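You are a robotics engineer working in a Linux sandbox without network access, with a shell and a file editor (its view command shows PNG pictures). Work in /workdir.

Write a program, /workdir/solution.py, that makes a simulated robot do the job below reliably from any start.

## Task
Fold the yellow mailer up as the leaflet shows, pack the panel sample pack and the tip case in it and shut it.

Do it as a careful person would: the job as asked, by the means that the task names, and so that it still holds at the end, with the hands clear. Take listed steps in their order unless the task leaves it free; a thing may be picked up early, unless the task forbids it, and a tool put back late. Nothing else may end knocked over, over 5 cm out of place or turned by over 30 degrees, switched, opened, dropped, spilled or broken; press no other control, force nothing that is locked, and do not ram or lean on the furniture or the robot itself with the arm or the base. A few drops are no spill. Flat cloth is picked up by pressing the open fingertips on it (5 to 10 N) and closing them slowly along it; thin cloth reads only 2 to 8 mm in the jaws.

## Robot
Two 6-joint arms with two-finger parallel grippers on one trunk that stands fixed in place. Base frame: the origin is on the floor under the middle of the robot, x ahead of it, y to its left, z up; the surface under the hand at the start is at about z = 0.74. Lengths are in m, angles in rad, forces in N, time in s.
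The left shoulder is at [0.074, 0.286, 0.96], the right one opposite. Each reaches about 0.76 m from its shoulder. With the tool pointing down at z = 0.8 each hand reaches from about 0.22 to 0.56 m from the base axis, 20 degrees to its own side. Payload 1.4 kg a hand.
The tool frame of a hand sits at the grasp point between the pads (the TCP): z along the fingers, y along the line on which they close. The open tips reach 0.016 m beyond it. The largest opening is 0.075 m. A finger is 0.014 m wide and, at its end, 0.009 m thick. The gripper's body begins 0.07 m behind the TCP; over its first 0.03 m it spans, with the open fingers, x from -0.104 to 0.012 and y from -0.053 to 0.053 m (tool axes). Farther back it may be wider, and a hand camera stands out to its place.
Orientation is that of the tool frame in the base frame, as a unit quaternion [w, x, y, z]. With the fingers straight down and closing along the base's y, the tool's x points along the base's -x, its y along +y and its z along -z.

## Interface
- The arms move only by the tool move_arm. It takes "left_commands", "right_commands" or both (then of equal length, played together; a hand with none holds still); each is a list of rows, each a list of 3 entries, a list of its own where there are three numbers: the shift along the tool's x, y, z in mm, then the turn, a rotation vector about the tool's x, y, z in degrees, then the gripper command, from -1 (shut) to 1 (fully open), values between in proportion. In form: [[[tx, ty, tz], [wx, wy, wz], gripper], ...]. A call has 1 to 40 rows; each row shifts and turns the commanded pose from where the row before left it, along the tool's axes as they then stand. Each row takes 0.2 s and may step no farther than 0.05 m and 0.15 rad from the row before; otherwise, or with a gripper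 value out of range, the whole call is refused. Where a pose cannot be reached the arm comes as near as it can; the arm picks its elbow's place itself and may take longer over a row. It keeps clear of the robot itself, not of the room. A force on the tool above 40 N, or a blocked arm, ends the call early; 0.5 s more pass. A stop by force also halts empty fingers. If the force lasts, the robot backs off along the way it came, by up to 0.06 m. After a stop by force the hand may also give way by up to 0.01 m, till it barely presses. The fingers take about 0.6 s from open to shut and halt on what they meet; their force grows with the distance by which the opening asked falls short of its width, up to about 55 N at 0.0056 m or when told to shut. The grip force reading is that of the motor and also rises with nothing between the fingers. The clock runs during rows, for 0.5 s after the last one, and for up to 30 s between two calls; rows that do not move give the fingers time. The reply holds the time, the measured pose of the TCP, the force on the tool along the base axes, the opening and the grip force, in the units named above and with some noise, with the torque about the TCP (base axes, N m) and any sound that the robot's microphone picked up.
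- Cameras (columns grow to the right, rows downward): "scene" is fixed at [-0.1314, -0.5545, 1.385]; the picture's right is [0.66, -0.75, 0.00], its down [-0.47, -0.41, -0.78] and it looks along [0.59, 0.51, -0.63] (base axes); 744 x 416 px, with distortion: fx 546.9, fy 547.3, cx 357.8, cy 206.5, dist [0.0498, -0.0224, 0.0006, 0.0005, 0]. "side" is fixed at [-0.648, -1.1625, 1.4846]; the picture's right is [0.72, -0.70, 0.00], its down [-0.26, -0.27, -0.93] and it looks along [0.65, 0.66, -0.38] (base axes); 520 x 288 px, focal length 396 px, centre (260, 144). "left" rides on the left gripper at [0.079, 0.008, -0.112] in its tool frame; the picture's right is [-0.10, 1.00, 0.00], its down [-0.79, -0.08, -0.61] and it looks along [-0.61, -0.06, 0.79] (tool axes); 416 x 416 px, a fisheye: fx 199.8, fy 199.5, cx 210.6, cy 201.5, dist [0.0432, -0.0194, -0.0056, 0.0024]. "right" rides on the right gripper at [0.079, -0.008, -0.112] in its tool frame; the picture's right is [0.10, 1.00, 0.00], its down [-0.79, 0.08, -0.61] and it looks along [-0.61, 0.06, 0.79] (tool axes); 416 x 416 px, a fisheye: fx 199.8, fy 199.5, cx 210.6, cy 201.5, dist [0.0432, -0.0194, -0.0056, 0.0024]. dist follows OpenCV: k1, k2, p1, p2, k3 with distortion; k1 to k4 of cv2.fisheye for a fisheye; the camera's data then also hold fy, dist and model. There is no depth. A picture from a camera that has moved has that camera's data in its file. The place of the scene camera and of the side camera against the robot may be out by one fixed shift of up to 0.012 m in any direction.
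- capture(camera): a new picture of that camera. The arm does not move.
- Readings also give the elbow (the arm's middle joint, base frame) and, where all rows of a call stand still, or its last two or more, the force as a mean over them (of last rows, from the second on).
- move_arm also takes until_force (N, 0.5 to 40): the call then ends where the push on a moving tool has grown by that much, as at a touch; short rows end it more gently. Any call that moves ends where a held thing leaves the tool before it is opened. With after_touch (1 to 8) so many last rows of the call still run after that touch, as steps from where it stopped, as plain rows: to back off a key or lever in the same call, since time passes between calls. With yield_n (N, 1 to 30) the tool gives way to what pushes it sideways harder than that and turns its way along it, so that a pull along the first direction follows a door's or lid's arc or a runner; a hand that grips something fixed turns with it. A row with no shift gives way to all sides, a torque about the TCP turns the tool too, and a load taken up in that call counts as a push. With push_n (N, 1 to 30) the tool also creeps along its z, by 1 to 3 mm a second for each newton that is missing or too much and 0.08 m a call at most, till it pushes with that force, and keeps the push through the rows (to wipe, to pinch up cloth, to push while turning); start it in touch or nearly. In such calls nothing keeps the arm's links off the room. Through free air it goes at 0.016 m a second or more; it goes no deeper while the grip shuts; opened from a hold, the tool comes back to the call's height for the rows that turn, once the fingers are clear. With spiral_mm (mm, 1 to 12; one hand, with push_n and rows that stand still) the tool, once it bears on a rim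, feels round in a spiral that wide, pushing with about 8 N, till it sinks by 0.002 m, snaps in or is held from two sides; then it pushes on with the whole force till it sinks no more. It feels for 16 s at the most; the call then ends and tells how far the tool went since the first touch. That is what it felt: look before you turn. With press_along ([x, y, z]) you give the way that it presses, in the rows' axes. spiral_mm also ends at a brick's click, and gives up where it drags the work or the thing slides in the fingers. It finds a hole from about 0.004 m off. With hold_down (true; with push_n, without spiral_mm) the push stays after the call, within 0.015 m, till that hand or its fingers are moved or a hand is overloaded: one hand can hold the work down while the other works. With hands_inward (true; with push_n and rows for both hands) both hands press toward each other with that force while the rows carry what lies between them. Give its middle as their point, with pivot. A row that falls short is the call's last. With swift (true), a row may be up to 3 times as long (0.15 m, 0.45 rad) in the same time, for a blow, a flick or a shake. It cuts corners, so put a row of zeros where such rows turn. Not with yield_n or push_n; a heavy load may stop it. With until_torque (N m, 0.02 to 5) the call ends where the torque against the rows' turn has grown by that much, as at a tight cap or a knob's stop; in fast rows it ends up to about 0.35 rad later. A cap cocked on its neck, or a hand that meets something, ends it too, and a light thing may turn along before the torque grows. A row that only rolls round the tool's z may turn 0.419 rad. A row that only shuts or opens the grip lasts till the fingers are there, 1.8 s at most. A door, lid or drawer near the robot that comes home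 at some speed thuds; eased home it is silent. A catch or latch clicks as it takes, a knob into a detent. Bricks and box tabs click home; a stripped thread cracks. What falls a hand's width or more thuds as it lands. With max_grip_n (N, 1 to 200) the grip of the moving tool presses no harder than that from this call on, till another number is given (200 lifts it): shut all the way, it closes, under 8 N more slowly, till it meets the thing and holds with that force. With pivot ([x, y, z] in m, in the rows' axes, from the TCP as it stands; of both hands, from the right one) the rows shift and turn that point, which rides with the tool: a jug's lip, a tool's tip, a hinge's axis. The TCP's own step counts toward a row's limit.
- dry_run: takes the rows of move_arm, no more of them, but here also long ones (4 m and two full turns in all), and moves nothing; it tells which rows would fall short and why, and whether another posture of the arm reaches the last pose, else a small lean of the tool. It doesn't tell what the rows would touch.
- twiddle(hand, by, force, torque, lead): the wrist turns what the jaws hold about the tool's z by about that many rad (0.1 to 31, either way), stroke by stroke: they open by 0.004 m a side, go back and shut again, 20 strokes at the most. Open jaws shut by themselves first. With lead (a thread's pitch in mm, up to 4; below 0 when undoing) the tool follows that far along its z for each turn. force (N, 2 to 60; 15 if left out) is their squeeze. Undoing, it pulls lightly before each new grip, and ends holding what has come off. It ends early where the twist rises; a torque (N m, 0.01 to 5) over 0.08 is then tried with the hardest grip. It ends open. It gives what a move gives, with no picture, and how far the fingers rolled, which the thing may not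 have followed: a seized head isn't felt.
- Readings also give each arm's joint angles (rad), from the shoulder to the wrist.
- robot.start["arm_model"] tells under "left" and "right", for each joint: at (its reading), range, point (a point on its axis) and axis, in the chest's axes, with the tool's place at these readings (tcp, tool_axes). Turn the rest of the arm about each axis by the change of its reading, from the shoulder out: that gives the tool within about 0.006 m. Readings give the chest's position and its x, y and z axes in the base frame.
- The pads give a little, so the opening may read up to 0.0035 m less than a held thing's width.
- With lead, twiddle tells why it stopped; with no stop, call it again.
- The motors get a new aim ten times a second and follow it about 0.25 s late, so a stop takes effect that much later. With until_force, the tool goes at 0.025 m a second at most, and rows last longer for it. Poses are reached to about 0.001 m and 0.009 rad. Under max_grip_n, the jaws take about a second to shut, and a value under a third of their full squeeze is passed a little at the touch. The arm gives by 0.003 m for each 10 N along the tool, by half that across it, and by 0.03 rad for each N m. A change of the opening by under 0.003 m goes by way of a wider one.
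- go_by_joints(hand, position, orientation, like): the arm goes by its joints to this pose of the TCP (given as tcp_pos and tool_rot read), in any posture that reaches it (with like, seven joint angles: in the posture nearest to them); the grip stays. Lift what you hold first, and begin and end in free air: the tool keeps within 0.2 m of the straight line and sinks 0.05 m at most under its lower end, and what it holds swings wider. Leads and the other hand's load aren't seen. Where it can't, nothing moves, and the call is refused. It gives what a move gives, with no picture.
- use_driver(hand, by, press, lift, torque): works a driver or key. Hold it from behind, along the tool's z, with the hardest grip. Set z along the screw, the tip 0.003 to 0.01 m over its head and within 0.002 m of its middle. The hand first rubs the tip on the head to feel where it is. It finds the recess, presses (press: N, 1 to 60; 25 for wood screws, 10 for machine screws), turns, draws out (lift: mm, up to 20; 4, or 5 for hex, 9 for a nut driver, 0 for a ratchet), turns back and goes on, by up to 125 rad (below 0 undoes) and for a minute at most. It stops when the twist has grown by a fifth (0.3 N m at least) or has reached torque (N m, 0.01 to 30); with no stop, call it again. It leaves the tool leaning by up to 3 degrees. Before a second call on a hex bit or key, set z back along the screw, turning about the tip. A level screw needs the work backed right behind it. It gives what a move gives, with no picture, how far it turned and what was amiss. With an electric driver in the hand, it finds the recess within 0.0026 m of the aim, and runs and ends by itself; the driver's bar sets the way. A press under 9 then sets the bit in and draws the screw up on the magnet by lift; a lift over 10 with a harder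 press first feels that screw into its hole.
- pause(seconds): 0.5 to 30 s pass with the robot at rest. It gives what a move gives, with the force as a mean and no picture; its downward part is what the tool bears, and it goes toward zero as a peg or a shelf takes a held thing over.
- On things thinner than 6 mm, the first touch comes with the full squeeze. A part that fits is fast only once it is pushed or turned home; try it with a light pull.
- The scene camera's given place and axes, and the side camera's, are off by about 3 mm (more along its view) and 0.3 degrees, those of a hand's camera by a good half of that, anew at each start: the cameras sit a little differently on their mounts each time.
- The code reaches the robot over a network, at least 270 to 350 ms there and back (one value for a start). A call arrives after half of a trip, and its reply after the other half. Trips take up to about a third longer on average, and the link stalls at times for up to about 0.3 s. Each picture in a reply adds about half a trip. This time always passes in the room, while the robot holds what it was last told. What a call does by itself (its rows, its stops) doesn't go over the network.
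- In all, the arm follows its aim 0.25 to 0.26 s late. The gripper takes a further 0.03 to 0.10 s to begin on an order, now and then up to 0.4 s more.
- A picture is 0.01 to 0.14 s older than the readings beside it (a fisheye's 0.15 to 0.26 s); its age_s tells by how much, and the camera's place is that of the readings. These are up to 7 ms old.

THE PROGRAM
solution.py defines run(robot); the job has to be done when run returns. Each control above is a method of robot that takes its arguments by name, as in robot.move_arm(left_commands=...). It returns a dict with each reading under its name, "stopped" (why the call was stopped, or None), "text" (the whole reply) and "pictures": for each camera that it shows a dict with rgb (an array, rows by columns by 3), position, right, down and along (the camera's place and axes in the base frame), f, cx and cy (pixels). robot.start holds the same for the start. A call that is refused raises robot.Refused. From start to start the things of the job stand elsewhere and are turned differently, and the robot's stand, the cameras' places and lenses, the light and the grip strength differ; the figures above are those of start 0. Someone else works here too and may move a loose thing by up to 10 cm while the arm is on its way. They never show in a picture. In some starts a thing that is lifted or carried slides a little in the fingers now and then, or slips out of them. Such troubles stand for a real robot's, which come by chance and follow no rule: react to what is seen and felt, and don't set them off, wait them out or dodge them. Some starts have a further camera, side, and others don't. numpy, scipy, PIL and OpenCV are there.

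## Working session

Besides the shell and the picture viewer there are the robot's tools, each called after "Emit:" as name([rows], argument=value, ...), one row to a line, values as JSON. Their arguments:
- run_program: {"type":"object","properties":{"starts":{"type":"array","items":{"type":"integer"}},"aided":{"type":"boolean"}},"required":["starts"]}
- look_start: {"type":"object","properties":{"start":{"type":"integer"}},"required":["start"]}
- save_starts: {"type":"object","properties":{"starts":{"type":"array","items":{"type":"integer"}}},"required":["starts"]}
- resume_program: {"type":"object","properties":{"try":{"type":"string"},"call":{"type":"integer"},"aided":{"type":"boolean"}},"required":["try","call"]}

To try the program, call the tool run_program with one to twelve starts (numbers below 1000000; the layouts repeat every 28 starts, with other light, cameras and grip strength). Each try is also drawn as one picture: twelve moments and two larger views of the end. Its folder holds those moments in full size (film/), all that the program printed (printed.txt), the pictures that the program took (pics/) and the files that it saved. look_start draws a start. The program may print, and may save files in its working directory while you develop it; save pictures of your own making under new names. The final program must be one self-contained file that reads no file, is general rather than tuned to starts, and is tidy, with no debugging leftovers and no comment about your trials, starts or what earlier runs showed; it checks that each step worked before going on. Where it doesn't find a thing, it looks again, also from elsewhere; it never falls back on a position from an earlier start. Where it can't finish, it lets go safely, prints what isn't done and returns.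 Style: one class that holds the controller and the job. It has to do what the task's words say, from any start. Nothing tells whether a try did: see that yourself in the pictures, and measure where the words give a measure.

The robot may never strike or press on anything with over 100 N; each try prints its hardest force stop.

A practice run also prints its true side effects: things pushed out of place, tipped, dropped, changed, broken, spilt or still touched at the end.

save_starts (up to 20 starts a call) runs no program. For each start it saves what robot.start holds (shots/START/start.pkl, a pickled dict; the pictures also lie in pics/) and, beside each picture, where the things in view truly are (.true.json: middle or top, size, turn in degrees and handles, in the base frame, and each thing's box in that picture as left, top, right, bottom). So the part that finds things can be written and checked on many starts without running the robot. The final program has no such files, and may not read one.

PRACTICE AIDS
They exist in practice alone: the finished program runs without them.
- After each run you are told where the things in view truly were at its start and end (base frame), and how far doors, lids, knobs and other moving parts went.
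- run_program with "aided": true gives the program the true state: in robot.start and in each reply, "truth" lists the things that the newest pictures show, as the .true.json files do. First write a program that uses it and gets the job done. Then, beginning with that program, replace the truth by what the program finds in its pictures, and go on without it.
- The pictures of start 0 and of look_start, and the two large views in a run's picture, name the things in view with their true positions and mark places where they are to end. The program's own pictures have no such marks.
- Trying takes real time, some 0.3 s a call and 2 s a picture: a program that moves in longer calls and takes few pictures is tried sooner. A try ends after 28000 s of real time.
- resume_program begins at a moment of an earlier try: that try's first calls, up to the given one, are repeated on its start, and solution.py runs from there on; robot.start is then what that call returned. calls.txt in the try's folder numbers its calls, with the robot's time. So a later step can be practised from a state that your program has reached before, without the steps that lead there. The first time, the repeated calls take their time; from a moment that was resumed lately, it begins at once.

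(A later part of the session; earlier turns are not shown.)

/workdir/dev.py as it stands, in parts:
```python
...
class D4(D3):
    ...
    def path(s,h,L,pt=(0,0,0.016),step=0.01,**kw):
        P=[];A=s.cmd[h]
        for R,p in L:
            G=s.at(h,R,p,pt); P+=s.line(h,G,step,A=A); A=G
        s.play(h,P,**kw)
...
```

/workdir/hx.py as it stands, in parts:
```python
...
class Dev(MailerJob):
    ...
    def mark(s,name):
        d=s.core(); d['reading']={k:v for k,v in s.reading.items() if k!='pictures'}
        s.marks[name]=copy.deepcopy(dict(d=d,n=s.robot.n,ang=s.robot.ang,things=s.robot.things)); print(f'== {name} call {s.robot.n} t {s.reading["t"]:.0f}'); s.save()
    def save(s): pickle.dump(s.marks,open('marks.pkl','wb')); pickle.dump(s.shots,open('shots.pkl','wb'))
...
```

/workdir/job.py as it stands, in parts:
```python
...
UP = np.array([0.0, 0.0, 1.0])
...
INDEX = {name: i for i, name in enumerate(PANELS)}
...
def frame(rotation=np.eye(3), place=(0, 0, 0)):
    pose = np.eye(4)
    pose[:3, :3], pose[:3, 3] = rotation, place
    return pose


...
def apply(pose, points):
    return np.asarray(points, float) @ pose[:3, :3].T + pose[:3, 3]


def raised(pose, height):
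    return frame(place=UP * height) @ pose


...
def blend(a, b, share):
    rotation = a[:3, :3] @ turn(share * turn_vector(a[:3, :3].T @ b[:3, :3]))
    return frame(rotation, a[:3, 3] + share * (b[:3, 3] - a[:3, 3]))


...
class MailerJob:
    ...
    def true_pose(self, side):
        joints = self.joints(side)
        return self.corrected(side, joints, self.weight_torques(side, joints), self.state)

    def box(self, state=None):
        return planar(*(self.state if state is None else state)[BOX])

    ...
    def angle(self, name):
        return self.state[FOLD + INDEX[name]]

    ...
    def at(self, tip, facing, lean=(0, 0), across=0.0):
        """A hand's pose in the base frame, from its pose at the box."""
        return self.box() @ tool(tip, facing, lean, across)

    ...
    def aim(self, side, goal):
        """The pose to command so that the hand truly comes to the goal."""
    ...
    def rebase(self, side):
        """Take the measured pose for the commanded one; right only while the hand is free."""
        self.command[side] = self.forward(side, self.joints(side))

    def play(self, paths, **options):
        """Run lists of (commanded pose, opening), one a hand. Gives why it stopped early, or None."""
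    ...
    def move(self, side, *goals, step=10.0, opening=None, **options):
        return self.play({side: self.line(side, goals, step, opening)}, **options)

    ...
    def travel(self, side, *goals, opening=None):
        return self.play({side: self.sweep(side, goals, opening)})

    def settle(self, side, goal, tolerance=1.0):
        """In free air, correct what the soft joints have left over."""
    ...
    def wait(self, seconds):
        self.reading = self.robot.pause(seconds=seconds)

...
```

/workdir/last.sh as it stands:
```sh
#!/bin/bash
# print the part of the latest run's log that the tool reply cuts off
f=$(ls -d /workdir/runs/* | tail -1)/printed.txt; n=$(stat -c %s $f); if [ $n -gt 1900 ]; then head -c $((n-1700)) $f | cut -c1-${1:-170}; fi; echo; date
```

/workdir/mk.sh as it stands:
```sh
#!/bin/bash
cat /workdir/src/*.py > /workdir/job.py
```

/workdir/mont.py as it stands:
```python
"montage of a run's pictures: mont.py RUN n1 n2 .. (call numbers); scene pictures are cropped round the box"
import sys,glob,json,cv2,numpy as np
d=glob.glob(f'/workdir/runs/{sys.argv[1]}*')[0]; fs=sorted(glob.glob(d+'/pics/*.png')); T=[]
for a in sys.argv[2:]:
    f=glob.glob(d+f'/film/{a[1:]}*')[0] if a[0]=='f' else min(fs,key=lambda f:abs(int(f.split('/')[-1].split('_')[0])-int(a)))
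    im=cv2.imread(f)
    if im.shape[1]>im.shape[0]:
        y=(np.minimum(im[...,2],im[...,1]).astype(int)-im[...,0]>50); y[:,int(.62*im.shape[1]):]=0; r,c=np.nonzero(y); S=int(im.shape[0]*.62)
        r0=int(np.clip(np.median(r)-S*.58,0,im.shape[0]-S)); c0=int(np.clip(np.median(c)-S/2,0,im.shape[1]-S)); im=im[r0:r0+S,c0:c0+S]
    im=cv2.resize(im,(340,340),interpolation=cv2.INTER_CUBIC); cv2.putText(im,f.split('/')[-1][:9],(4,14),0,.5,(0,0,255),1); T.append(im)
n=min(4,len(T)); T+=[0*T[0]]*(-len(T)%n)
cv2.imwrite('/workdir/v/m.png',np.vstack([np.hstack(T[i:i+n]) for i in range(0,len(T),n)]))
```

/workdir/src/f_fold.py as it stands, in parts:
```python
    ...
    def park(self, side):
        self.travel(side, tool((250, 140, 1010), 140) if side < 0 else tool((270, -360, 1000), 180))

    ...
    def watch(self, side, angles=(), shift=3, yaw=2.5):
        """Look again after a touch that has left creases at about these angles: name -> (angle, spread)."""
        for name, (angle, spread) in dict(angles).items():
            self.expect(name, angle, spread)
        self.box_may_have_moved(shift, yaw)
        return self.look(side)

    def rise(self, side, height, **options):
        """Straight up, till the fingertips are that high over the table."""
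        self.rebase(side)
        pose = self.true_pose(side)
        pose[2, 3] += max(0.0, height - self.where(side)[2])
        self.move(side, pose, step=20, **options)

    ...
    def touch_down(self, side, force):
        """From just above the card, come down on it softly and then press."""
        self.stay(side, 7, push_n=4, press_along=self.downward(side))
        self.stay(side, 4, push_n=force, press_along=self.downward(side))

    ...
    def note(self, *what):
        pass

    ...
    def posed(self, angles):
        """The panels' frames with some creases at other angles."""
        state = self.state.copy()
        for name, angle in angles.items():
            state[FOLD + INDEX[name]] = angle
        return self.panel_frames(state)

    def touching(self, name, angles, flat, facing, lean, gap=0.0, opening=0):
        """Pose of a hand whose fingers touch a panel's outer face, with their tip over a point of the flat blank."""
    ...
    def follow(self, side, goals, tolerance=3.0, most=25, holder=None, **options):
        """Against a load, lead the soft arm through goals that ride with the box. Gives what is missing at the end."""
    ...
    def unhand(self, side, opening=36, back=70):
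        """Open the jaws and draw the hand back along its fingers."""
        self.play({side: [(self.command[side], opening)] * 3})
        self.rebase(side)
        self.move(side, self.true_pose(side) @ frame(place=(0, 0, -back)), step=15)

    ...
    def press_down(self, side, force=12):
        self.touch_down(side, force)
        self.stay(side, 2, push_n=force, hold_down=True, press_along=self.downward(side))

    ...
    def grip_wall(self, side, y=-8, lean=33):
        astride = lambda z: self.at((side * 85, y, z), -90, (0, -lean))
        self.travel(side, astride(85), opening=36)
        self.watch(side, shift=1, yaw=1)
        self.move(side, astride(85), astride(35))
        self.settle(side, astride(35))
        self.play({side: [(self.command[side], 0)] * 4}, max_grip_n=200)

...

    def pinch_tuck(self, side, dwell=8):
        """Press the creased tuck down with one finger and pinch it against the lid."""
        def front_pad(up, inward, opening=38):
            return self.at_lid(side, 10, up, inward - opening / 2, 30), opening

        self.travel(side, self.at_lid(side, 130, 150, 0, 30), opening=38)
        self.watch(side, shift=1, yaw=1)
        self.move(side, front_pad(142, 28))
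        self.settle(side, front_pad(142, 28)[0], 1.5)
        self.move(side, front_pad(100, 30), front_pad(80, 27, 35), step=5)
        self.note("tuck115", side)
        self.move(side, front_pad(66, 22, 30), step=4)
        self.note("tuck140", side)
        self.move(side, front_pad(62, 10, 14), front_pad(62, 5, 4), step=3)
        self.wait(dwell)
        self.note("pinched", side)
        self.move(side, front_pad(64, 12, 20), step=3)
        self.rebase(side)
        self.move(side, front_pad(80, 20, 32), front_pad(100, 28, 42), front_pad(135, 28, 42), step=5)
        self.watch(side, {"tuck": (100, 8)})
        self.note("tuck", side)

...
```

View /workdir/start0/pics/000_scene.png

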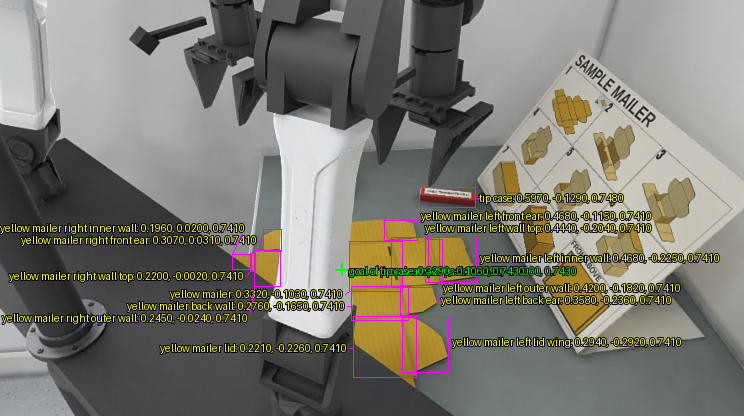

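```bash
cd /workdir && python - <<'E'
s=open('src/f_fold.py').read()
i=s.index('    def pinch_tuck')
s=s[:i]+'''    def together(self, goals, step=5, **options):
        """Both hands through their lists of goals, each goal at the same time."""
        paths = {side: [] for side in goals}
        starts = dict(self.command)
        for pair in zip(*goals.values()):
            targets = {side: self.aim(side, goal) for side, goal in zip(goals, pair)}
            count = 1 + int(max(np.linalg.norm((targets[side] - starts[side])[:3, 3]) for side in goals) / step)
            for side in goals:
                paths[side] += [(blend(starts[side], targets[side], k / count), self.opening[side]) for k in range(1, count + 1)]
            starts.update(targets)
        return self.play(paths, **options)

    def shut_lid(self, side):
        """One hand presses the lid down; the other steadies the box at first and then pushes the tuck in."""
        def on_lid(slope, gap=0):
            return self.touching("lid", {"lid": 180 - self.angle("back") - slope}, (side * 35, 175), 90 - 90 * side, (side * 30, 0), gap)

        def on_tuck(slope, angle, gap=0):
            tuck = self.posed({"lid": 180 - self.angle("back") - slope, "tuck": angle})[INDEX["tuck"]]
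            return self.at(apply(tuck, (-side * 25, 255, -gap)) + 3 * UP, 90 + 90 * side, (-side * 25, -15), side * 31)

        self.grip_wall(-side, -35)
        self.press_down(-side)
        start = 180 - self.angle("back") - self.angle("lid")
        beside = frame(place=self.box()[:3, 0] * side * 90) @ on_lid(start, 12)
        self.travel(side, raised(beside, 30), opening=0)
        self.watch(side, shift=1, yaw=1)
        self.move(side, beside, on_lid(start, 12))
        self.lead[side] = np.zeros(3)
        self.follow(side, [on_lid(75), on_lid(58)])
        self.note("lid35", side)
        self.unhand(-side)
        self.note("off", side)
        self.lead[side] = np.zeros(3)
        self.move(side, on_lid(48), on_lid(38), step=5)
        self.note("lid55", side)
        self.travel(-side, raised(on_tuck(38, self.angle("tuck")), 35), opening=44)
        self.watch(-side, {"lid": (55, 5)})
        slope, rest = 180 - self.angle("back") - self.angle("lid"), self.angle("tuck")
        self.move(-side, on_tuck(slope, rest, 8))
        self.settle(-side, on_tuck(slope, rest, 8), 1.5)
        self.lead[-side] = np.zeros(3)
        self.follow(-side, [on_tuck(slope, (rest + 110) / 2), on_tuck(slope, 110)])
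        self.note("tuck110", -side, side * 31)
        lead = frame(place=self.lead[-side])
        self.together({side: [on_lid(30), on_lid(23)], -side: [lead @ on_tuck(30, 108), lead @ on_tuck(23, 102)]})
        self.note("in", -side, side * 31)
        self.move(-side, on_tuck(23, 85), raised(on_tuck(23, 70), 40), step=6)
        self.note("left", side)
        self.move(side, on_lid(12), on_lid(3), step=5)
        self.note("down", side)
        self.touch_down(side, 8)
        self.note("pressed", side)
        self.rise(side, 75)
        self.note("75", side)
        self.rise(side, 140)
        self.note("free", side)
'''
open('src/f_fold.py','w').write(s)
E
./mk.sh; cat > solution.py <<'E'
import sys; sys.path.insert(0,'/workdir')
from hx import *
def run(robot):
  d=Dev(robot,'062','open'); d.oracle=1
  try:
    d.park(1); d.shut_lid(1); d.wait(20); d.note('later'); d.mark('shut')
  finally: d.save()
E
```

```text
(no output)
```

Emit:
resume_program(try="062_start24", call=524, aided=true)

```text
start 24: the program ran to its end; ended at 1066 s after 54 calls; force stops 1, the hardest at 40 N; side effects: sb box flap is still touched; picture: runs/067_start24/film.png
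truly, at the start (base frame, m): yellow mailer middle [0.398, -0.156, 0.741], turned -148.0 degrees; panel sample pack middle [0.55, 0.115, 0.749], turned 170.0 degrees; yellow mailer inside top [0.4, -0.159, 0.743], turned -148.0 degrees; tip case middle [0.737, -0.101, 0.748], turned 7.0 degrees; yellow mailer right back ear middle [0.35, -0.283, 0.741], turned to 0.0 degrees (shut 90.0, open 0.0); yellow mailer right outer wall middle [0.299, -0.219, 0.741], turned to -0.0 degrees (shut 90.0, open 0.0); yellow mailer right wall top middle [0.271, -0.236, 0.741], turned to 0.0 degrees (shut 90.0, open 0.0); yellow mailer right inner wall middle [0.243, -0.253, 0.741], turned to 0.0 degrees (shut 90.0, open 0.0); yellow mailer right lid wing middle [0.404, -0.349, 0.741], turned to 0.0 degrees (shut 90.0, open 0.0); yellow mailer back wall middle [0.443, -0.226, 0.741], turned to -0.0 degrees (shut 90.0, open 0.0); yellow mailer left front ear middle [0.446, -0.028, 0.741], turned to -0.0 degrees (shut 90.0, open 0.0); yellow mailer lid middle [0.487, -0.295, 0.741], turned to -0.0 degrees (shut 90.0, open 0.0); yellow mailer right front ear middle [0.263, -0.144, 0.741], turned to -0.0 degrees (shut 90.0, open 0.0); yellow mailer front wall middle [0.354, -0.085, 0.741], turned to 0.0 degrees (shut 90.0, open 0.0); brake nut middle [0.223, -0.407, 0.747], turned -135.0 degrees; driver card middle [0.297, -0.46, 0.76], turned -130.0 degrees
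truly, at the end (base frame, m): yellow mailer middle [0.291, -0.232, 0.741], turned -109.0 degrees; panel sample pack middle [0.55, 0.115, 0.749], turned 170.0 degrees; yellow mailer inside top [0.294, -0.233, 0.743], turned -109.0 degrees; tip case middle [0.737, -0.101, 0.748], turned 7.0 degrees; yellow mailer lid middle [0.301, -0.235, 0.824], turned to 67.0 degrees (shut 90.0, open 0.0); yellow mailer tuck flap middle [0.237, -0.213, 0.831], turned to 64.4 degrees (shut 90.0, open 0.0); yellow mailer left lid wing middle [0.315, -0.163, 0.805], turned to 101.7 degrees (shut 90.0, open 0.0); yellow mailer left wall top middle [0.319, -0.151, 0.801], turned to 81.5 degrees (shut 90.0, open 0.0); yellow mailer front wall middle [0.237, -0.213, 0.771], turned to 83.6 degrees (shut 90.0, open 0.0); yellow mailer left inner wall middle [0.317, -0.155, 0.773], turned to 97.7 degrees (shut 90.0, open 0.0); yellow mailer left outer wall middle [0.32, -0.148, 0.771], turned to 89.5 degrees (shut 90.0, open 0.0); yellow mailer right lid wing middle [0.267, -0.302, 0.805], turned to 97.1 degrees (shut 90.0, open 0.0); yellow mailer back wall middle [0.343, -0.25, 0.771], turned to 86.4 degrees (shut 90.0, open 0.0); yellow mailer right wall top middle [0.262, -0.312, 0.801], turned to 87.6 degrees (shut 90.0, open 0.0); yellow mailer right inner wall middle [0.264, -0.308, 0.772], turned to 91.7 degrees (shut 90.0, open 0.0); yellow mailer right back ear middle [0.293, -0.322, 0.771], turned to 89.4 degrees (shut 90.0, open 0.0)
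truly, parts that move: yellow mailer right back ear turns from 90 (shut) to 0 (open) degrees: 0 at the start, 0 to 0 on the way, 0 at the end; yellow mailer right outer wall turns from 90 (shut) to 0 (open) degrees: -0 at the start, -0 to -0 on the way, -0 at the end; yellow mailer right wall top turns from 90 (shut) to 0 (open) degrees: 0 at the start, 0 to 0 on the way, 0 at the end; yellow mailer right inner wall turns from 90 (shut) to 0 (open) degrees: 0 at the start, 0 to 0 on the way, 0 at the end; yellow mailer right lid wing turns from 90 (shut) to 0 (open) degrees: 0 at the start, 0 to 0 on the way, 0 at the end; yellow mailer back wall turns from 90 (shut) to 0 (open) degrees: -0 at the start, -0 to -0 on the way, -0 at the end; yellow mailer left front ear turns from 90 (shut) to 0 (open) degrees: -0 at the start, -0 to -0 on the way, -0 at the end; yellow mailer lid turns from 90 (shut) to 0 (open) degrees: -0 at the start, -0 to -0 on the way, -0 at the end
lid35 w0 g38 #545 tip[ 41  61 122] ln[ 28 -11] F[ 2 10  5] dB[ 3 -6 -4] tilt2 t+=88 lid=12 tuck=66 w-=108
  SHORT#547 left  row 2 (row 2: the arm would meet the robot's body; short by 0.004 m and 0.0 rad)
off w0 g39 #548 tip[ 34  23 118] ln[29 -3] F[1 1 3] dB[ -8 -34 -20] tilt0 F=83 tuck=60 w-=122 t-=82
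lid55 w0 g39 #550 tip[ 38  25 106] ln[30 -2] F[3 7 0] dB[ -7 -37 -23] tilt0 lid=10 tuck=64 w-=108
  SHORT#551 left  row 1 (row 1: the arm would meet the robot's body; short by 0.009 m and 0.105 rad)
  SHORT#554 left  row 1 (row 1: the arm would meet the robot's body; short by 0.008 m and 0.105 rad)
tuck110 w44 g0 #563 tip[-24  20 154] ln[-25 -15] F[3 1 3] dB[ 54 -28  -3] tilt0 lid=3 tuck=91 w-=102
  STOP#564 stopped in row 23 (left hand): the force on the tool passed its limit at 40 N (the readings are from after the
in w44 g0 #565 tip[-23 -15 106] ln[-27 -25] F[-3 -3  4] dB[ 60 -21  -5] tilt20 B=83 lid=65 tuck=100
left w0 g38 #567 tip[52 33 91] ln[25 -6] F[ 1 -1  0] dB[ 61 -14  -9] tilt0 lid=43 tuck=80
down w0 g38 #569 tip[31  0 73] ln[31 -1] F[3 1 6] dB[ 46 -32  -5] tilt0 B=86 lid=78 tuck=63
pressed w0 g39 #572 tip[30 -2 69] ln[31  0] F[3 0 9] dB[ 46 -32  -5] tilt0 lid=82 tuck=60
75 w0 g38 #574 tip[29 -7 74] ln[32  0] F[1 5 3] dB[ 44 -37  -5] tilt0 lid=75 tuck=64
free w0 g39 #576 tip[ 30 -16 139] ln[32  2] F[-1  2 -3] dB[ 43 -40  -5] tilt0 lid=68
later #578 dB[ 43 -40  -5] tilt0 
== shut call 578 t 1066
```

```bash
cd /workdir && ./last.sh; ls runs/067_start24/pics | tr '\n' ' '; tail -60 runs/067_start24/calls.txt | cut -c1-120 | head -30
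```

```text
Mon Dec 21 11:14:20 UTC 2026
598_left.json 598_left.png 599_scene.json 599_scene.png 607_right.json 607_right.png 608_scene.json 608_scene.png 616_scene.json 616_scene.png 619_scene.json 619_scene.png 621_scene.json 621_scene.png 623_left.json 623_left.png 624_scene.json 624_scene.png 634_scene.json 634_scene.png 636_scene.json 636_scene.png 638_scene.json 638_scene.png 640_scene.json 640_scene.png 643_scene.json 643_scene.png 645_scene.json 645_scene.png 647_scene.json 647_scene.png 649_scene.json 649_scene.png 519 953.5 s capture
520 955.9 s move_arm
521 958.2 s move_arm
522 959.6 s move_arm
523 961.0 s move_arm
524 964.3 s move_arm
525 967.4 s move_arm
526 970.8 s move_arm
527 971.1 s capture
528 971.8 s capture
529 974.2 s move_arm
530 975.2 s move_arm
531 977.0 s move_arm
532 979.2 s move_arm
533 980.8 s move_arm
534 982.0 s move_arm
535 986.0 s move_arm
536 986.3 s capture
537 986.8 s capture
538 990.2 s move_arm
539 992.8 s move_arm
540 994.4 s move_arm
541 995.4 s move_arm
542 997.0 s move_arm
543 998.0 s move_arm
544 999.0 s move_arm
545 999.3 s capture
546 1001.1 s move_arm
547 1002.3 s move_arm
548 1002.5 s capture
```

View /workdir/runs/067_start24/film.png

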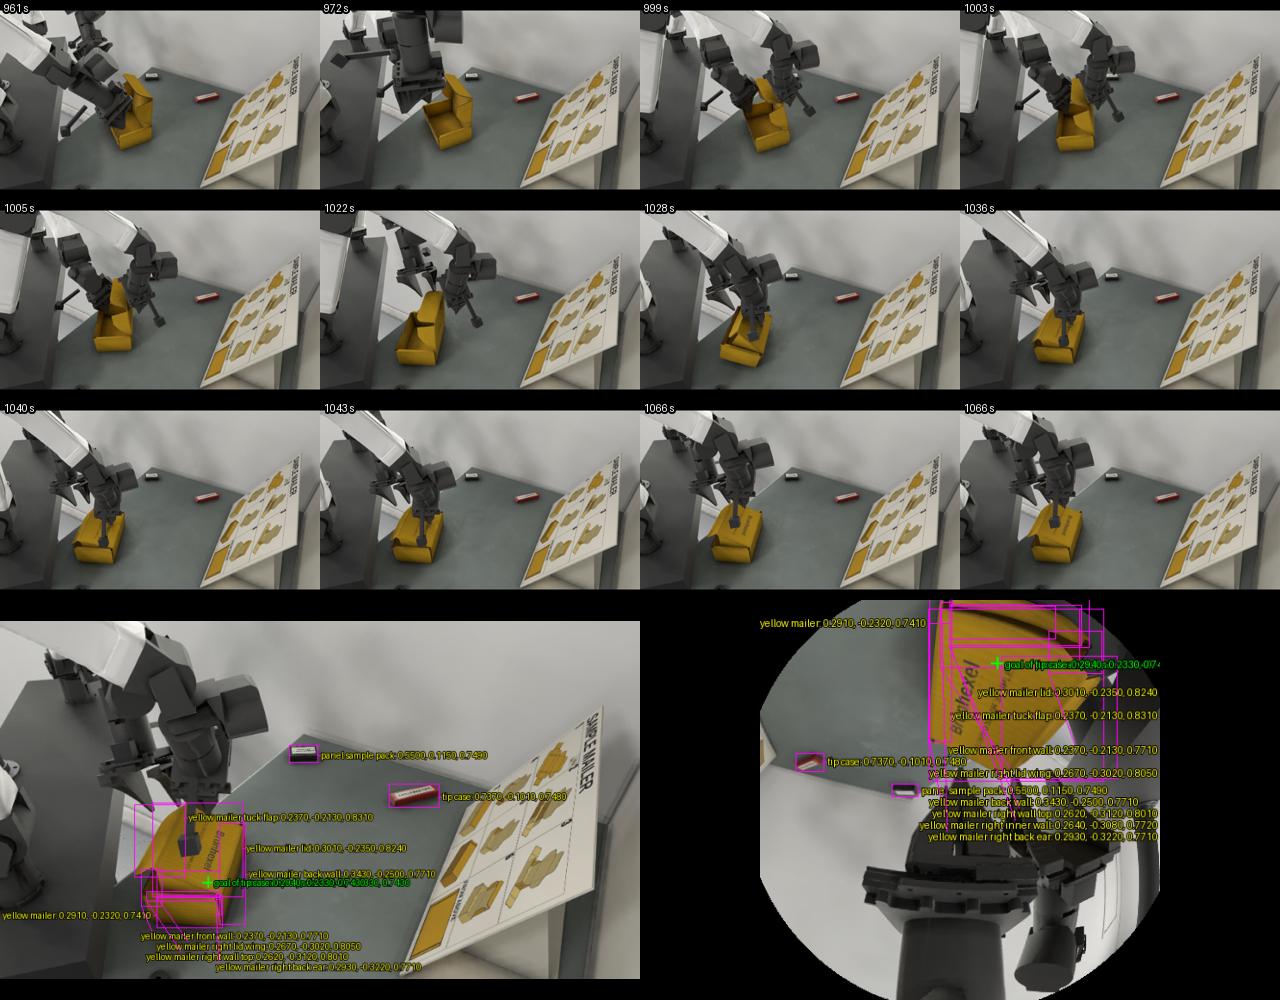

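```bash
cd /workdir && python - <<'E'
s=open('src/f_fold.py').read()
s=s.replace('''        self.grip_wall(-side, -35)
        self.press_down(-side)
''','''        self.press_wall(-side)
''')
s=s.replace('''    def shut_lid(self, side):''','''    def press_wall(self, side, y=-15, force=20):
        """Hold the box down by the top of a side wall, with the whole hand outside it."""
        over = lambda z: self.at((side * 82, y, z + 5.5), 90 - 90 * side, (side * 52, 0))
        self.travel(side, over(75) @ frame(place=(0, 0, -50)), opening=0)
        self.watch(side, shift=1, yaw=1)
        self.move(side, over(75), over(68))
        self.settle(side, over(68))
        self.press_down(side, force)

    def shut_lid(self, side):''')
s=s.replace('''(side * 35, 175), 90 - 90 * side, (side * 30, 0), gap)''','''(side * 15, 178), 90 - 90 * side, (side * 36, 0), gap)''')
s=s.replace('''+ 3 * UP, 90 + 90 * side, (-side * 25, -15), side * 31)''','''+ 4 * UP, 90 + 90 * side, (-side * 36, -15), side * 31)''')
s=s.replace('''        self.follow(side, [on_lid(75), on_lid(58)])
        self.note("lid35", side)
        self.unhand(-side)
''','''        self.follow(side, [on_lid(75), on_lid(60), on_lid(48)])
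        self.note("lid45", side)
        self.rebase(-side)
        self.move(-side, raised(self.true_pose(-side), 12), raised(self.true_pose(-side), 30) @ frame(place=(0, 0, -30)))
''')
s=s.replace("self.move(side, on_lid(48), on_lid(38), step=5)","self.move(side, on_lid(38), step=5)")
open('src/f_fold.py','w').write(s)
E
./mk.sh
```

```text
(no output)
```

Emit:
resume_program(try="062_start24", call=524, aided=true)

```text
start 24: the program ran to its end; ended at 1059 s after 52 calls; force stops 1, the hardest at 40 N; side effects: sb box lid is still touched; sb box flap is still touched; picture: runs/068_start24/film.png
truly, at the start (base frame, m): yellow mailer middle [0.398, -0.156, 0.741], turned -148.0 degrees; panel sample pack middle [0.55, 0.115, 0.749], turned 170.0 degrees; yellow mailer inside top [0.4, -0.159, 0.743], turned -148.0 degrees; tip case middle [0.737, -0.101, 0.748], turned 7.0 degrees; yellow mailer right back ear middle [0.35, -0.283, 0.741], turned to 0.0 degrees (shut 90.0, open 0.0); yellow mailer right outer wall middle [0.299, -0.219, 0.741], turned to -0.0 degrees (shut 90.0, open 0.0); yellow mailer right wall top middle [0.271, -0.236, 0.741], turned to 0.0 degrees (shut 90.0, open 0.0); yellow mailer right inner wall middle [0.243, -0.253, 0.741], turned to 0.0 degrees (shut 90.0, open 0.0); yellow mailer right lid wing middle [0.404, -0.349, 0.741], turned to 0.0 degrees (shut 90.0, open 0.0); yellow mailer back wall middle [0.443, -0.226, 0.741], turned to -0.0 degrees (shut 90.0, open 0.0); yellow mailer left front ear middle [0.446, -0.028, 0.741], turned to -0.0 degrees (shut 90.0, open 0.0); yellow mailer lid middle [0.487, -0.295, 0.741], turned to -0.0 degrees (shut 90.0, open 0.0); yellow mailer right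 front ear middle [0.263, -0.144, 0.741], turned to -0.0 degrees (shut 90.0, open 0.0); yellow mailer front wall middle [0.354, -0.085, 0.741], turned to 0.0 degrees (shut 90.0, open 0.0); brake nut middle [0.223, -0.407, 0.747], turned -135.0 degrees; driver card middle [0.297, -0.46, 0.76], turned -130.0 degrees
truly, at the end (base frame, m): yellow mailer middle [0.277, -0.112, 0.747], turned -123.0 degrees; panel sample pack middle [0.55, 0.115, 0.749], turned 170.0 degrees; yellow mailer inside top [0.28, -0.114, 0.749], turned -123.0 degrees; tip case middle [0.737, -0.101, 0.748], turned 7.0 degrees; yellow mailer lid middle [0.303, -0.124, 0.864], turned to 11.5 degrees (shut 90.0, open 0.0); yellow mailer right lid wing middle [0.245, -0.175, 0.86], turned to 97.2 degrees (shut 90.0, open 0.0); yellow mailer tuck flap middle [0.269, -0.1, 0.907], turned to 86.4 degrees (shut 90.0, open 0.0); yellow mailer front wall middle [0.226, -0.078, 0.766], turned to 84.4 degrees (shut 90.0, open 0.0); yellow mailer right wall top middle [0.223, -0.176, 0.808], turned to 87.6 degrees (shut 90.0, open 0.0); yellow mailer back wall middle [0.319, -0.138, 0.785], turned to 87.5 degrees (shut 90.0, open 0.0); yellow mailer right front ear middle [0.199, -0.162, 0.774], turned to 89.4 degrees (shut 90.0, open 0.0); yellow mailer right back ear middle [0.253, -0.196, 0.784], turned to 89.4 degrees (shut 90.0, open 0.0); yellow mailer right inner wall middle [0.229, -0.176, 0.78], turned to 91.7 degrees (shut 90.0, open 0.0); yellow mailer right outer wall middle [0.225, -0.182, 0.779], turned to 89.5 degrees (shut 90.0, open 0.0); yellow mailer left lid wing middle [0.328, -0.049, 0.855], turned to 92.1 degrees (shut 90.0, open 0.0); yellow mailer left wall top middle [0.316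, -0.033, 0.802], turned to 90.6 degrees (shut 90.0, open 0.0)
truly, parts that move: yellow mailer right back ear turns from 90 (shut) to 0 (open) degrees: 0 at the start, 0 to 0 on the way, 0 at the end; yellow mailer right outer wall turns from 90 (shut) to 0 (open) degrees: -0 at the start, -0 to -0 on the way, -0 at the end; yellow mailer right wall top turns from 90 (shut) to 0 (open) degrees: 0 at the start, 0 to 0 on the way, 0 at the end; yellow mailer right inner wall turns from 90 (shut) to 0 (open) degrees: 0 at the start, 0 to 0 on the way, 0 at the end; yellow mailer right lid wing turns from 90 (shut) to 0 (open) degrees: 0 at the start, 0 to 0 on the way, 0 at the end; yellow mailer back wall turns from 90 (shut) to 0 (open) degrees: -0 at the start, -0 to -0 on the way, -0 at the end; yellow mailer left front ear turns from 90 (shut) to 0 (open) degrees: -0 at the start, -0 to -0 on the way, -0 at the end; yellow mailer lid turns from 90 (shut) to 0 (open) degrees: -0 at the start, -0 to -0 on the way, -0 at the end
lid45 w0 g38 #548 tip[ 14  28 116] ln[37 -3] F[2 7 4] dB[-23 -36 -29] tilt0 t+=88 lid=8 tuck=66 t-=90 i-=89
off w0 g39 #550 tip[ 16  17 114] ln[36 -1] F[0 1 0] dB[-50 -41 -34] tilt0 lid=2 w-=97
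lid55 w0 g38 #552 tip[ 14  12 106] ln[36  0] F[ 2  2 -1] dB[-51 -45 -37] tilt0 lid=3
tuck110 w44 g0 #561 tip[-24  36 162] ln[-36 -17] F[-1  0  3] dB[ 0 -2  1] tilt7 lid=-2 tuck=83 w-=92
  SHORT#562 left  row 25 (row 25: the arm would meet the robot's body; short by 0.004 m and 0.0 rad)
in w44 g0 #563 tip[-25 -22 101] ln[-36 -16] F[-1 -1  2] dB[-3 -6 -4] tilt7 lid=8 tuck=80
  SHORT#564 left  row 1 (row 1: the arm would meet the robot's body; short by 0.006 m and 0.0 rad)
left w0 g39 #565 tip[ 23  52 102] ln[36  2] F[2 6 2] dB[-3 -7 -4] tilt7 
  STOP#566 stopped in row 16 (right hand): the force on the tool passed its limit at 40 N (the readings are from after th
down w0 g0 #567 tip[ 9 61 96] ln[ 37 -20] F[ 4  4 11] dB[-34  13 -20] tilt3 B=88 lid=26 tuck=76
pressed w0 g0 #570 tip[ 8 59 96] ln[ 38 -19] F[3 5 7] dB[-34  12 -19] tilt2 lid=24
75 w0 g0 #572 tip[ 8 59 96] ln[ 37 -19] F[3 4 7] dB[-34  12 -19] tilt2 
free w0 g0 #574 tip[ 12  48 130] ln[ 35 -15] F[ 0  0 -3] dB[-24  23 -21] tilt11 lid=12 tuck=87
later #576 dB[-24  22 -22] tilt10 
== shut call 576 t 1058
```

```bash
cd /workdir && ./last.sh; ls runs/068_start24/pics | grep png | tr '\n' ' '; python mont.py 068 599 607 608 618 621 623 && tail -56 runs/068_start24/calls.txt | head -28 | cut -c1-80
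```

```text
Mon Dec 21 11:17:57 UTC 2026
598_left.png 599_scene.png 607_right.png 608_scene.png 619_scene.png 621_scene.png 623_scene.png 625_left.png 626_scene.png 632_scene.png 634_scene.png 636_scene.png 638_scene.png 641_scene.png 643_scene.png 645_scene.png 647_scene.png 521 958.2 s move_arm
522 959.6 s move_arm
523 961.0 s move_arm
524 964.3 s move_arm
525 967.6 s move_arm
526 969.6 s move_arm
527 969.9 s capture
528 971.0 s capture
529 973.1 s move_arm
530 974.1 s move_arm
531 975.1 s move_arm
532 977.3 s move_arm
533 978.9 s move_arm
534 980.1 s move_arm
535 984.2 s move_arm
536 984.5 s capture
537 984.9 s capture
538 988.7 s move_arm
539 991.5 s move_arm
540 992.9 s move_arm
541 994.1 s move_arm
542 995.5 s move_arm
543 996.7 s move_arm
544 998.1 s move_arm
545 999.4 s move_arm
546 1000.4 s move_arm
547 1001.4 s move_arm
548 1001.6 s capture
```

View /workdir/v/m.png

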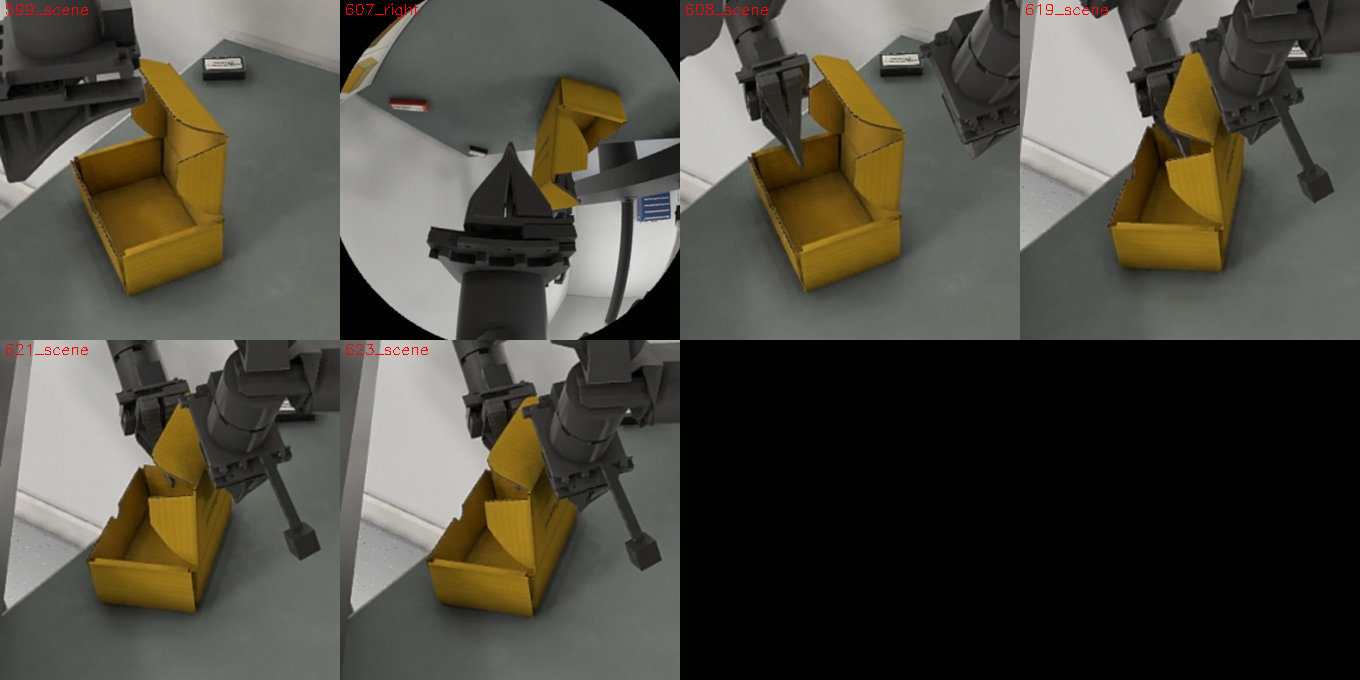

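```bash
cd /workdir && python - <<'E'
s=open('src/f_fold.py').read()
i=s.index('    def press_wall'); 
s=s[:i]+'''    def shut_lid(self, side):
        """One hand presses the lid down while the other pushes the tuck in behind the front wall."""
        def on_lid(slope, reach=62, gap=0):
            return self.touching("lid", {"lid": 180 - self.angle("back") - slope}, (side * 10, 113 + reach), 90 - 90 * side, (side * 33, 0), gap)

        def on_tuck(slope, angle, gap=0):
            tuck = self.posed({"lid": 180 - self.angle("back") - slope, "tuck": angle})[INDEX["tuck"]]
            return self.at(apply(tuck, (-side * 25, 255, -gap)) + 4 * UP, 90 + 90 * side, (-side * 36, -15), side * 31)

        start = 180 - self.angle("back") - self.angle("lid")
        beside = frame(place=self.box()[:3, 0] * side * 90) @ on_lid(start, 100, 12)
        self.travel(side, raised(beside, 10), opening=0)
        self.watch(side, shift=1, yaw=1)
        self.move(side, on_lid(start, 100, 10))
        self.settle(side, on_lid(start, 100, 10), 2)
        self.move(side, on_lid(start, 98), on_lid(80, 85), step=4)
        self.note("lid10", side)
        self.move(side, on_lid(68, 73), on_lid(55, 64), step=4)
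        self.note("lid35", side)
        self.move(side, on_lid(45), on_lid(37), step=4)
        self.note("lid55", side)
        self.travel(-side, raised(on_tuck(38, self.angle("tuck")), 35), opening=44)
        self.watch(-side, {"lid": (55, 5)})
        self.mark("lid55")
        self.lead[side] = np.zeros(3)
        self.follow(side, [on_lid(37)], 2)
        self.watch(-side, {"lid": (55, 3)})
        slope, rest = 180 - self.angle("back") - self.angle("lid"), self.angle("tuck")
        self.move(-side, on_tuck(slope, rest, 8))
        self.settle(-side, on_tuck(slope, rest, 8), 1.5)
        self.lead[-side] = np.zeros(3)
        self.follow(-side, [on_tuck(slope, (rest + 110) / 2), on_tuck(slope, 110)])
        self.note("tuck110", -side, side * 31)
        lead, other = frame(place=self.lead[-side]), frame(place=self.lead[side])
        self.together({side: [other @ on_lid(30), other @ on_lid(23)], -side: [lead @ on_tuck(30, 108), lead @ on_tuck(23, 102)]})
        self.note("in", -side, side * 31)
        self.move(-side, on_tuck(23, 85), raised(on_tuck(23, 70), 40), step=6)
        self.note("left", side)
        self.move(side, on_lid(12), on_lid(3), step=5)
        self.note("down", side)
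        self.touch_down(side, 8)
        self.note("pressed", side)
        self.rise(side, 75)
        self.note("75", side)
        self.rise(side, 140)
        self.note("free", side)
'''
open('src/f_fold.py','w').write(s)
E
./mk.sh; sed -i 's/d.park(1); //' solution.py
```

```text
(no output)
```

Emit:
resume_program(try="062_start24", call=524, aided=true)

```text
start 24: the program ran to its end; ended at 1049 s after 46 calls; force stops 1, the hardest at 41 N; side effects: none; picture: runs/069_start24/film.png
truly, at the start (base frame, m): yellow mailer middle [0.398, -0.156, 0.741], turned -148.0 degrees; panel sample pack middle [0.55, 0.115, 0.749], turned 170.0 degrees; yellow mailer inside top [0.4, -0.159, 0.743], turned -148.0 degrees; tip case middle [0.737, -0.101, 0.748], turned 7.0 degrees; yellow mailer right back ear middle [0.35, -0.283, 0.741], turned to 0.0 degrees (shut 90.0, open 0.0); yellow mailer right outer wall middle [0.299, -0.219, 0.741], turned to -0.0 degrees (shut 90.0, open 0.0); yellow mailer right wall top middle [0.271, -0.236, 0.741], turned to 0.0 degrees (shut 90.0, open 0.0); yellow mailer right inner wall middle [0.243, -0.253, 0.741], turned to 0.0 degrees (shut 90.0, open 0.0); yellow mailer right lid wing middle [0.404, -0.349, 0.741], turned to 0.0 degrees (shut 90.0, open 0.0); yellow mailer back wall middle [0.443, -0.226, 0.741], turned to -0.0 degrees (shut 90.0, open 0.0); yellow mailer left front ear middle [0.446, -0.028, 0.741], turned to -0.0 degrees (shut 90.0, open 0.0); yellow mailer lid middle [0.487, -0.295, 0.741], turned to -0.0 degrees (shut 90.0, open 0.0); yellow mailer right front ear middle [0.263, -0.144, 0.741], turned to -0.0 degrees (shut 90.0, open 0.0); yellow mailer front wall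 middle [0.354, -0.085, 0.741], turned to 0.0 degrees (shut 90.0, open 0.0); brake nut middle [0.223, -0.407, 0.747], turned -135.0 degrees; driver card middle [0.297, -0.46, 0.76], turned -130.0 degrees
truly, at the end (base frame, m): yellow mailer middle [0.266, -0.227, 0.741], turned -153.0 degrees; panel sample pack middle [0.55, 0.115, 0.749], turned 170.0 degrees; yellow mailer inside top [0.267, -0.231, 0.743], turned -153.0 degrees; tip case middle [0.737, -0.101, 0.748], turned 7.0 degrees; yellow mailer lid middle [0.28, -0.255, 0.848], turned to 23.3 degrees (shut 90.0, open 0.0); yellow mailer tuck flap middle [0.258, -0.213, 0.889], turned to 79.6 degrees (shut 90.0, open 0.0); yellow mailer left lid wing middle [0.336, -0.204, 0.84], turned to 101.6 degrees (shut 90.0, open 0.0); yellow mailer front wall middle [0.24, -0.176, 0.771], turned to 84.4 degrees (shut 90.0, open 0.0); yellow mailer left front ear middle [0.327, -0.159, 0.772], turned to 89.4 degrees (shut 90.0, open 0.0); yellow mailer right lid wing middle [0.204, -0.271, 0.84], turned to 97.4 degrees (shut 90.0, open 0.0); yellow mailer left wall top middle [0.342, -0.188, 0.801], turned to 81.7 degrees (shut 90.0, open 0.0); yellow mailer back wall middle [0.29, -0.275, 0.771], turned to 91.3 degrees (shut 90.0, open 0.0); yellow mailer left inner wall middle [0.338, -0.19, 0.773], turned to 97.5 degrees (shut 90.0, open 0.0); yellow mailer left outer wall middle [0.345, -0.187, 0.771], turned to 89.6 degrees (shut 90.0, open 0.0); yellow mailer right wall top middle [0.19, -0.266, 0.801], turned to 87.6 degrees (shut 90.0, open 0.0); yellow mailer right inner wall middle [0.193, -0.264, 0.772], turned to 91.7 degrees (shut 90.0, open 0.0)
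truly, parts that move: yellow mailer right back ear turns from 90 (shut) to 0 (open) degrees: 0 at the start, 0 to 0 on the way, 0 at the end; yellow mailer right outer wall turns from 90 (shut) to 0 (open) degrees: -0 at the start, -0 to -0 on the way, -0 at the end; yellow mailer right wall top turns from 90 (shut) to 0 (open) degrees: 0 at the start, 0 to 0 on the way, 0 at the end; yellow mailer right inner wall turns from 90 (shut) to 0 (open) degrees: 0 at the start, 0 to 0 on the way, 0 at the end; yellow mailer right lid wing turns from 90 (shut) to 0 (open) degrees: 0 at the start, 0 to 0 on the way, 0 at the end; yellow mailer back wall turns from 90 (shut) to 0 (open) degrees: -0 at the start, -0 to -0 on the way, -0 at the end; yellow mailer left front ear turns from 90 (shut) to 0 (open) degrees: -0 at the start, -0 to -0 on the way, -0 at the end; yellow mailer lid turns from 90 (shut) to 0 (open) degrees: -0 at the start, -0 to -0 on the way, -0 at the end
lid10 w0 g38 #532 tip[  9  62 148] ln[33 -2] F[1 6 4] t+=88 lid=9 tuck=73
lid35 w0 g38 #534 tip[  7  34 121] ln[34 -1] F[0 2 1] dB[ 1 -2  0] tilt13 B=88 lid=10 tuck=80
lid55 w0 g39 #536 tip[  7  18 105] ln[34 -1] F[1 5 0] dB[  4 -38 -17] tilt4 
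== lid55 call 539 t 986
tuck110 w42 g0 #555 tip[-22   3 149] ln[-42 -14] F[ -1 -17   1] dB[ 13 -35   2] tilt11 lid=2 tuck=101
in w42 g0 #557 tip[-11 -17  74] ln[-44 -16] F[ -4 -15   6] dB[ 34  -3 -28] tilt0 B=90 lid=45 tuck=116
left w0 g38 #559 tip[ 15  14 101] ln[ 34 -10] F[ 8  6 12] dB[ 25 -11 -26] tilt0 B=91 lid=35 tuck=91
  STOP#560 stopped in row 8 (right hand): the force on the tool passed its limit at 41 N (the readings are from after the
down w0 g0 #561 tip[ 4 38 83] ln[ 34 -13] F[4 0 7] dB[ 22 -11 -26] tilt0 lid=39 tuck=82
pressed w0 g0 #564 tip[ 3 38 83] ln[ 34 -13] F[2 1 2] dB[ 22 -11 -26] tilt0 lid=42 tuck=84
75 w0 g0 #566 tip[ 3 38 82] ln[ 34 -13] F[1 1 2] dB[ 22 -11 -26] tilt0 
free w0 g0 #568 tip[  8  30 134] ln[ 34 -10] F[-1  0 -2] dB[ 18 -14 -23] tilt0 lid=23 tuck=80
later #570 dB[ 18 -14 -23] tilt0 
== shut call 570 t 1049
```

```bash
cd /workdir && python - <<'E'
s=open('src/f_fold.py').read()
s=s.replace('''    def shut_lid(self, side):''','''    def press_wall(self, side, y=-28, force=15):
        """Hold the box down with the fingers laid across the top of a side wall from outside."""
        over = lambda z: self.at((side * 74, y, z), 90 - 90 * side, (side * 64, 0))
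        self.travel(side, over(85) @ frame(place=(0, 0, -50)), opening=14)
        self.watch(side, shift=1, yaw=1)
        self.move(side, over(80), over(71))
        self.settle(side, over(71), 1.5)
        self.press_down(side, force)
        self.note("wall", side)

    def shut_lid(self, side):''')
s=s.replace('''        start = 180 - self.angle("back") - self.angle("lid")
        beside''','''        self.press_wall(-side)
        start = 180 - self.angle("back") - self.angle("lid")
        beside''')
s=s.replace('''        self.move(side, on_lid(68, 73), on_lid(55, 64), step=4)
        self.note("lid35", side)
        self.move(side, on_lid(45), on_lid(37), step=4)
        self.note("lid55", side)
''','''        self.lead[side] = np.zeros(3)
        self.follow(side, [on_lid(65, 72), on_lid(50, 64), on_lid(38)], most=15)
        self.note("lid55", side)
        self.rebase(-side)
        self.move(-side, raised(self.true_pose(-side), 15), raised(self.true_pose(-side), 30) @ frame(place=(0, 0, -30)))
        self.note("off", side)
''')
s=s.replace('''        self.lead[side] = np.zeros(3)
        self.follow(side, [on_lid(37)], 2)''','''        self.follow(side, [on_lid(37)], 2, most=15)''')
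open('src/f_fold.py','w').write(s)
E
./mk.sh
```

```text
(no output)
```

Emit:
resume_program(try="062_start24", call=524, aided=true)

```text
start 24: the program ran to its end; ended at 1069 s after 62 calls; force stops 3, the hardest at 45 N; side effects: none; picture: runs/070_start24/film.png
truly, at the start (base frame, m): yellow mailer middle [0.398, -0.156, 0.741], turned -148.0 degrees; panel sample pack middle [0.55, 0.115, 0.749], turned 170.0 degrees; yellow mailer inside top [0.4, -0.159, 0.743], turned -148.0 degrees; tip case middle [0.737, -0.101, 0.748], turned 7.0 degrees; yellow mailer right back ear middle [0.35, -0.283, 0.741], turned to 0.0 degrees (shut 90.0, open 0.0); yellow mailer right outer wall middle [0.299, -0.219, 0.741], turned to -0.0 degrees (shut 90.0, open 0.0); yellow mailer right wall top middle [0.271, -0.236, 0.741], turned to 0.0 degrees (shut 90.0, open 0.0); yellow mailer right inner wall middle [0.243, -0.253, 0.741], turned to 0.0 degrees (shut 90.0, open 0.0); yellow mailer right lid wing middle [0.404, -0.349, 0.741], turned to 0.0 degrees (shut 90.0, open 0.0); yellow mailer back wall middle [0.443, -0.226, 0.741], turned to -0.0 degrees (shut 90.0, open 0.0); yellow mailer left front ear middle [0.446, -0.028, 0.741], turned to -0.0 degrees (shut 90.0, open 0.0); yellow mailer lid middle [0.487, -0.295, 0.741], turned to -0.0 degrees (shut 90.0, open 0.0); yellow mailer right front ear middle [0.263, -0.144, 0.741], turned to -0.0 degrees (shut 90.0, open 0.0); yellow mailer front wall middle [0.354, -0.085, 0.741], turned to 0.0 degrees (shut 90.0, open 0.0); brake nut middle [0.223, -0.407, 0.747], turned -135.0 degrees; driver card middle [0.297, -0.46, 0.76], turned -130.0 degrees
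truly, at the end (base frame, m): yellow mailer middle [0.291, -0.332, 0.741], turned -83.0 degrees; panel sample pack middle [0.55, 0.115, 0.749], turned 170.0 degrees; yellow mailer inside top [0.295, -0.332, 0.743], turned -83.0 degrees; tip case middle [0.737, -0.101, 0.748], turned 7.0 degrees; yellow mailer lid middle [0.307, -0.33, 0.835], turned to 49.5 degrees (shut 90.0, open 0.0); yellow mailer tuck flap middle [0.244, -0.338, 0.86], turned to 63.6 degrees (shut 90.0, open 0.0); yellow mailer left lid wing middle [0.284, -0.26, 0.82], turned to 101.7 degrees (shut 90.0, open 0.0); yellow mailer left wall top middle [0.281, -0.247, 0.801], turned to 90.0 degrees (shut 90.0, open 0.0); yellow mailer left front ear middle [0.248, -0.251, 0.772], turned to 89.4 degrees (shut 90.0, open 0.0); yellow mailer left outer wall middle [0.28, -0.244, 0.771], turned to 89.5 degrees (shut 90.0, open 0.0); yellow mailer right lid wing middle [0.301, -0.406, 0.82], turned to 97.2 degrees (shut 90.0, open 0.0); yellow mailer back wall middle [0.345, -0.326, 0.771], turned to 88.8 degrees (shut 90.0, open 0.0); yellow mailer front wall middle [0.234, -0.339, 0.771], turned to 84.4 degrees (shut 90.0, open 0.0); yellow mailer right wall top middle [0.3, -0.417, 0.801], turned to 87.6 degrees (shut 90.0, open 0.0); yellow mailer right inner wall middle [0.3, -0.413, 0.772], turned to 91.7 degrees (shut 90.0, open 0.0); yellow mailer right back ear middle [0.331, -0.413, 0.77], turned to 89.5 degrees (shut 90.0, open 0.0)
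truly, parts that move: yellow mailer right back ear turns from 90 (shut) to 0 (open) degrees: 0 at the start, 0 to 0 on the way, 0 at the end; yellow mailer right outer wall turns from 90 (shut) to 0 (open) degrees: -0 at the start, -0 to -0 on the way, -0 at the end; yellow mailer right wall top turns from 90 (shut) to 0 (open) degrees: 0 at the start, 0 to 0 on the way, 0 at the end; yellow mailer right inner wall turns from 90 (shut) to 0 (open) degrees: 0 at the start, 0 to 0 on the way, 0 at the end; yellow mailer right lid wing turns from 90 (shut) to 0 (open) degrees: 0 at the start, 0 to 0 on the way, 0 at the end; yellow mailer back wall turns from 90 (shut) to 0 (open) degrees: -0 at the start, -0 to -0 on the way, -0 at the end; yellow mailer left front ear turns from 90 (shut) to 0 (open) degrees: -0 at the start, -0 to -0 on the way, -0 at the end; yellow mailer lid turns from 90 (shut) to 0 (open) degrees: -0 at the start, -0 to -0 on the way, -0 at the end
wall w14 g0 #535 tip[-58 -25  58] ln[-70   0] F[-5  0 11] t+=88 fe-=91 tuck=66 o-=90
lid10 w0 g38 #542 tip[  7  62 149] ln[33 -1] F[1 5 0] lid=8 be-=91 t-=89 i-=90
  STOP#549 stopped in row 2 (right hand): the force on the tool passed its limit at 45 N (the readings are from after the
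  STOP#550 stopped in row 9 (right hand): the force on the tool passed its limit at 43 N (the readings are from after the
  STOP#551 stopped in row 8 (right hand): the force on the tool passed its limit at 41 N (the readings are from after the
lid55 w0 g0 #552 tip[  2  30 127] ln[38 -7] F[ 0 -1  1] fe-=89 lid=34 tuck=74 be-=89 o-=90 w-=118 i-=89
off w0 g0 #554 tip[  2  32 128] ln[38 -8] F[ 0 -2  0] dB[  4 -20 -11] tilt0 lid=21 w-=96
== lid55 call 557 t 1009
tuck110 w44 g0 #571 tip[-24   2 149] ln[-39 -19] F[-5 -3  0] dB[53 -1 10] tilt0 lid=18 tuck=81 w-=101
in w44 g0 #573 tip[-18 -44  71] ln[-40 -18] F[2 1 2] dB[64  0  9] tilt0 B=87 lid=58 tuck=102
left w0 g0 #575 tip[11 14 94] ln[33 -2] F[-2  1  3] dB[64  0  9] tilt0 tuck=79
down w0 g0 #577 tip[11  3 72] ln[33 -1] F[0 1 8] dB[64  0  9] tilt0 B=89 lid=82 tuck=59
pressed w0 g0 #580 tip[11  3 71] ln[33 -1] F[1 1 8] dB[64  0  9] tilt0 lid=83 tuck=54
75 w0 g0 #582 tip[11  3 72] ln[33 -1] F[-2 -2  2] dB[64  0  9] tilt0 tuck=57
free w0 g0 #584 tip[ 12  -3 140] ln[33  0] F[ 0  1 -2] dB[64 -5 12] tilt0 lid=50 tuck=64
later #586 dB[64 -5 12] tilt0 
== shut call 586 t 1068
```

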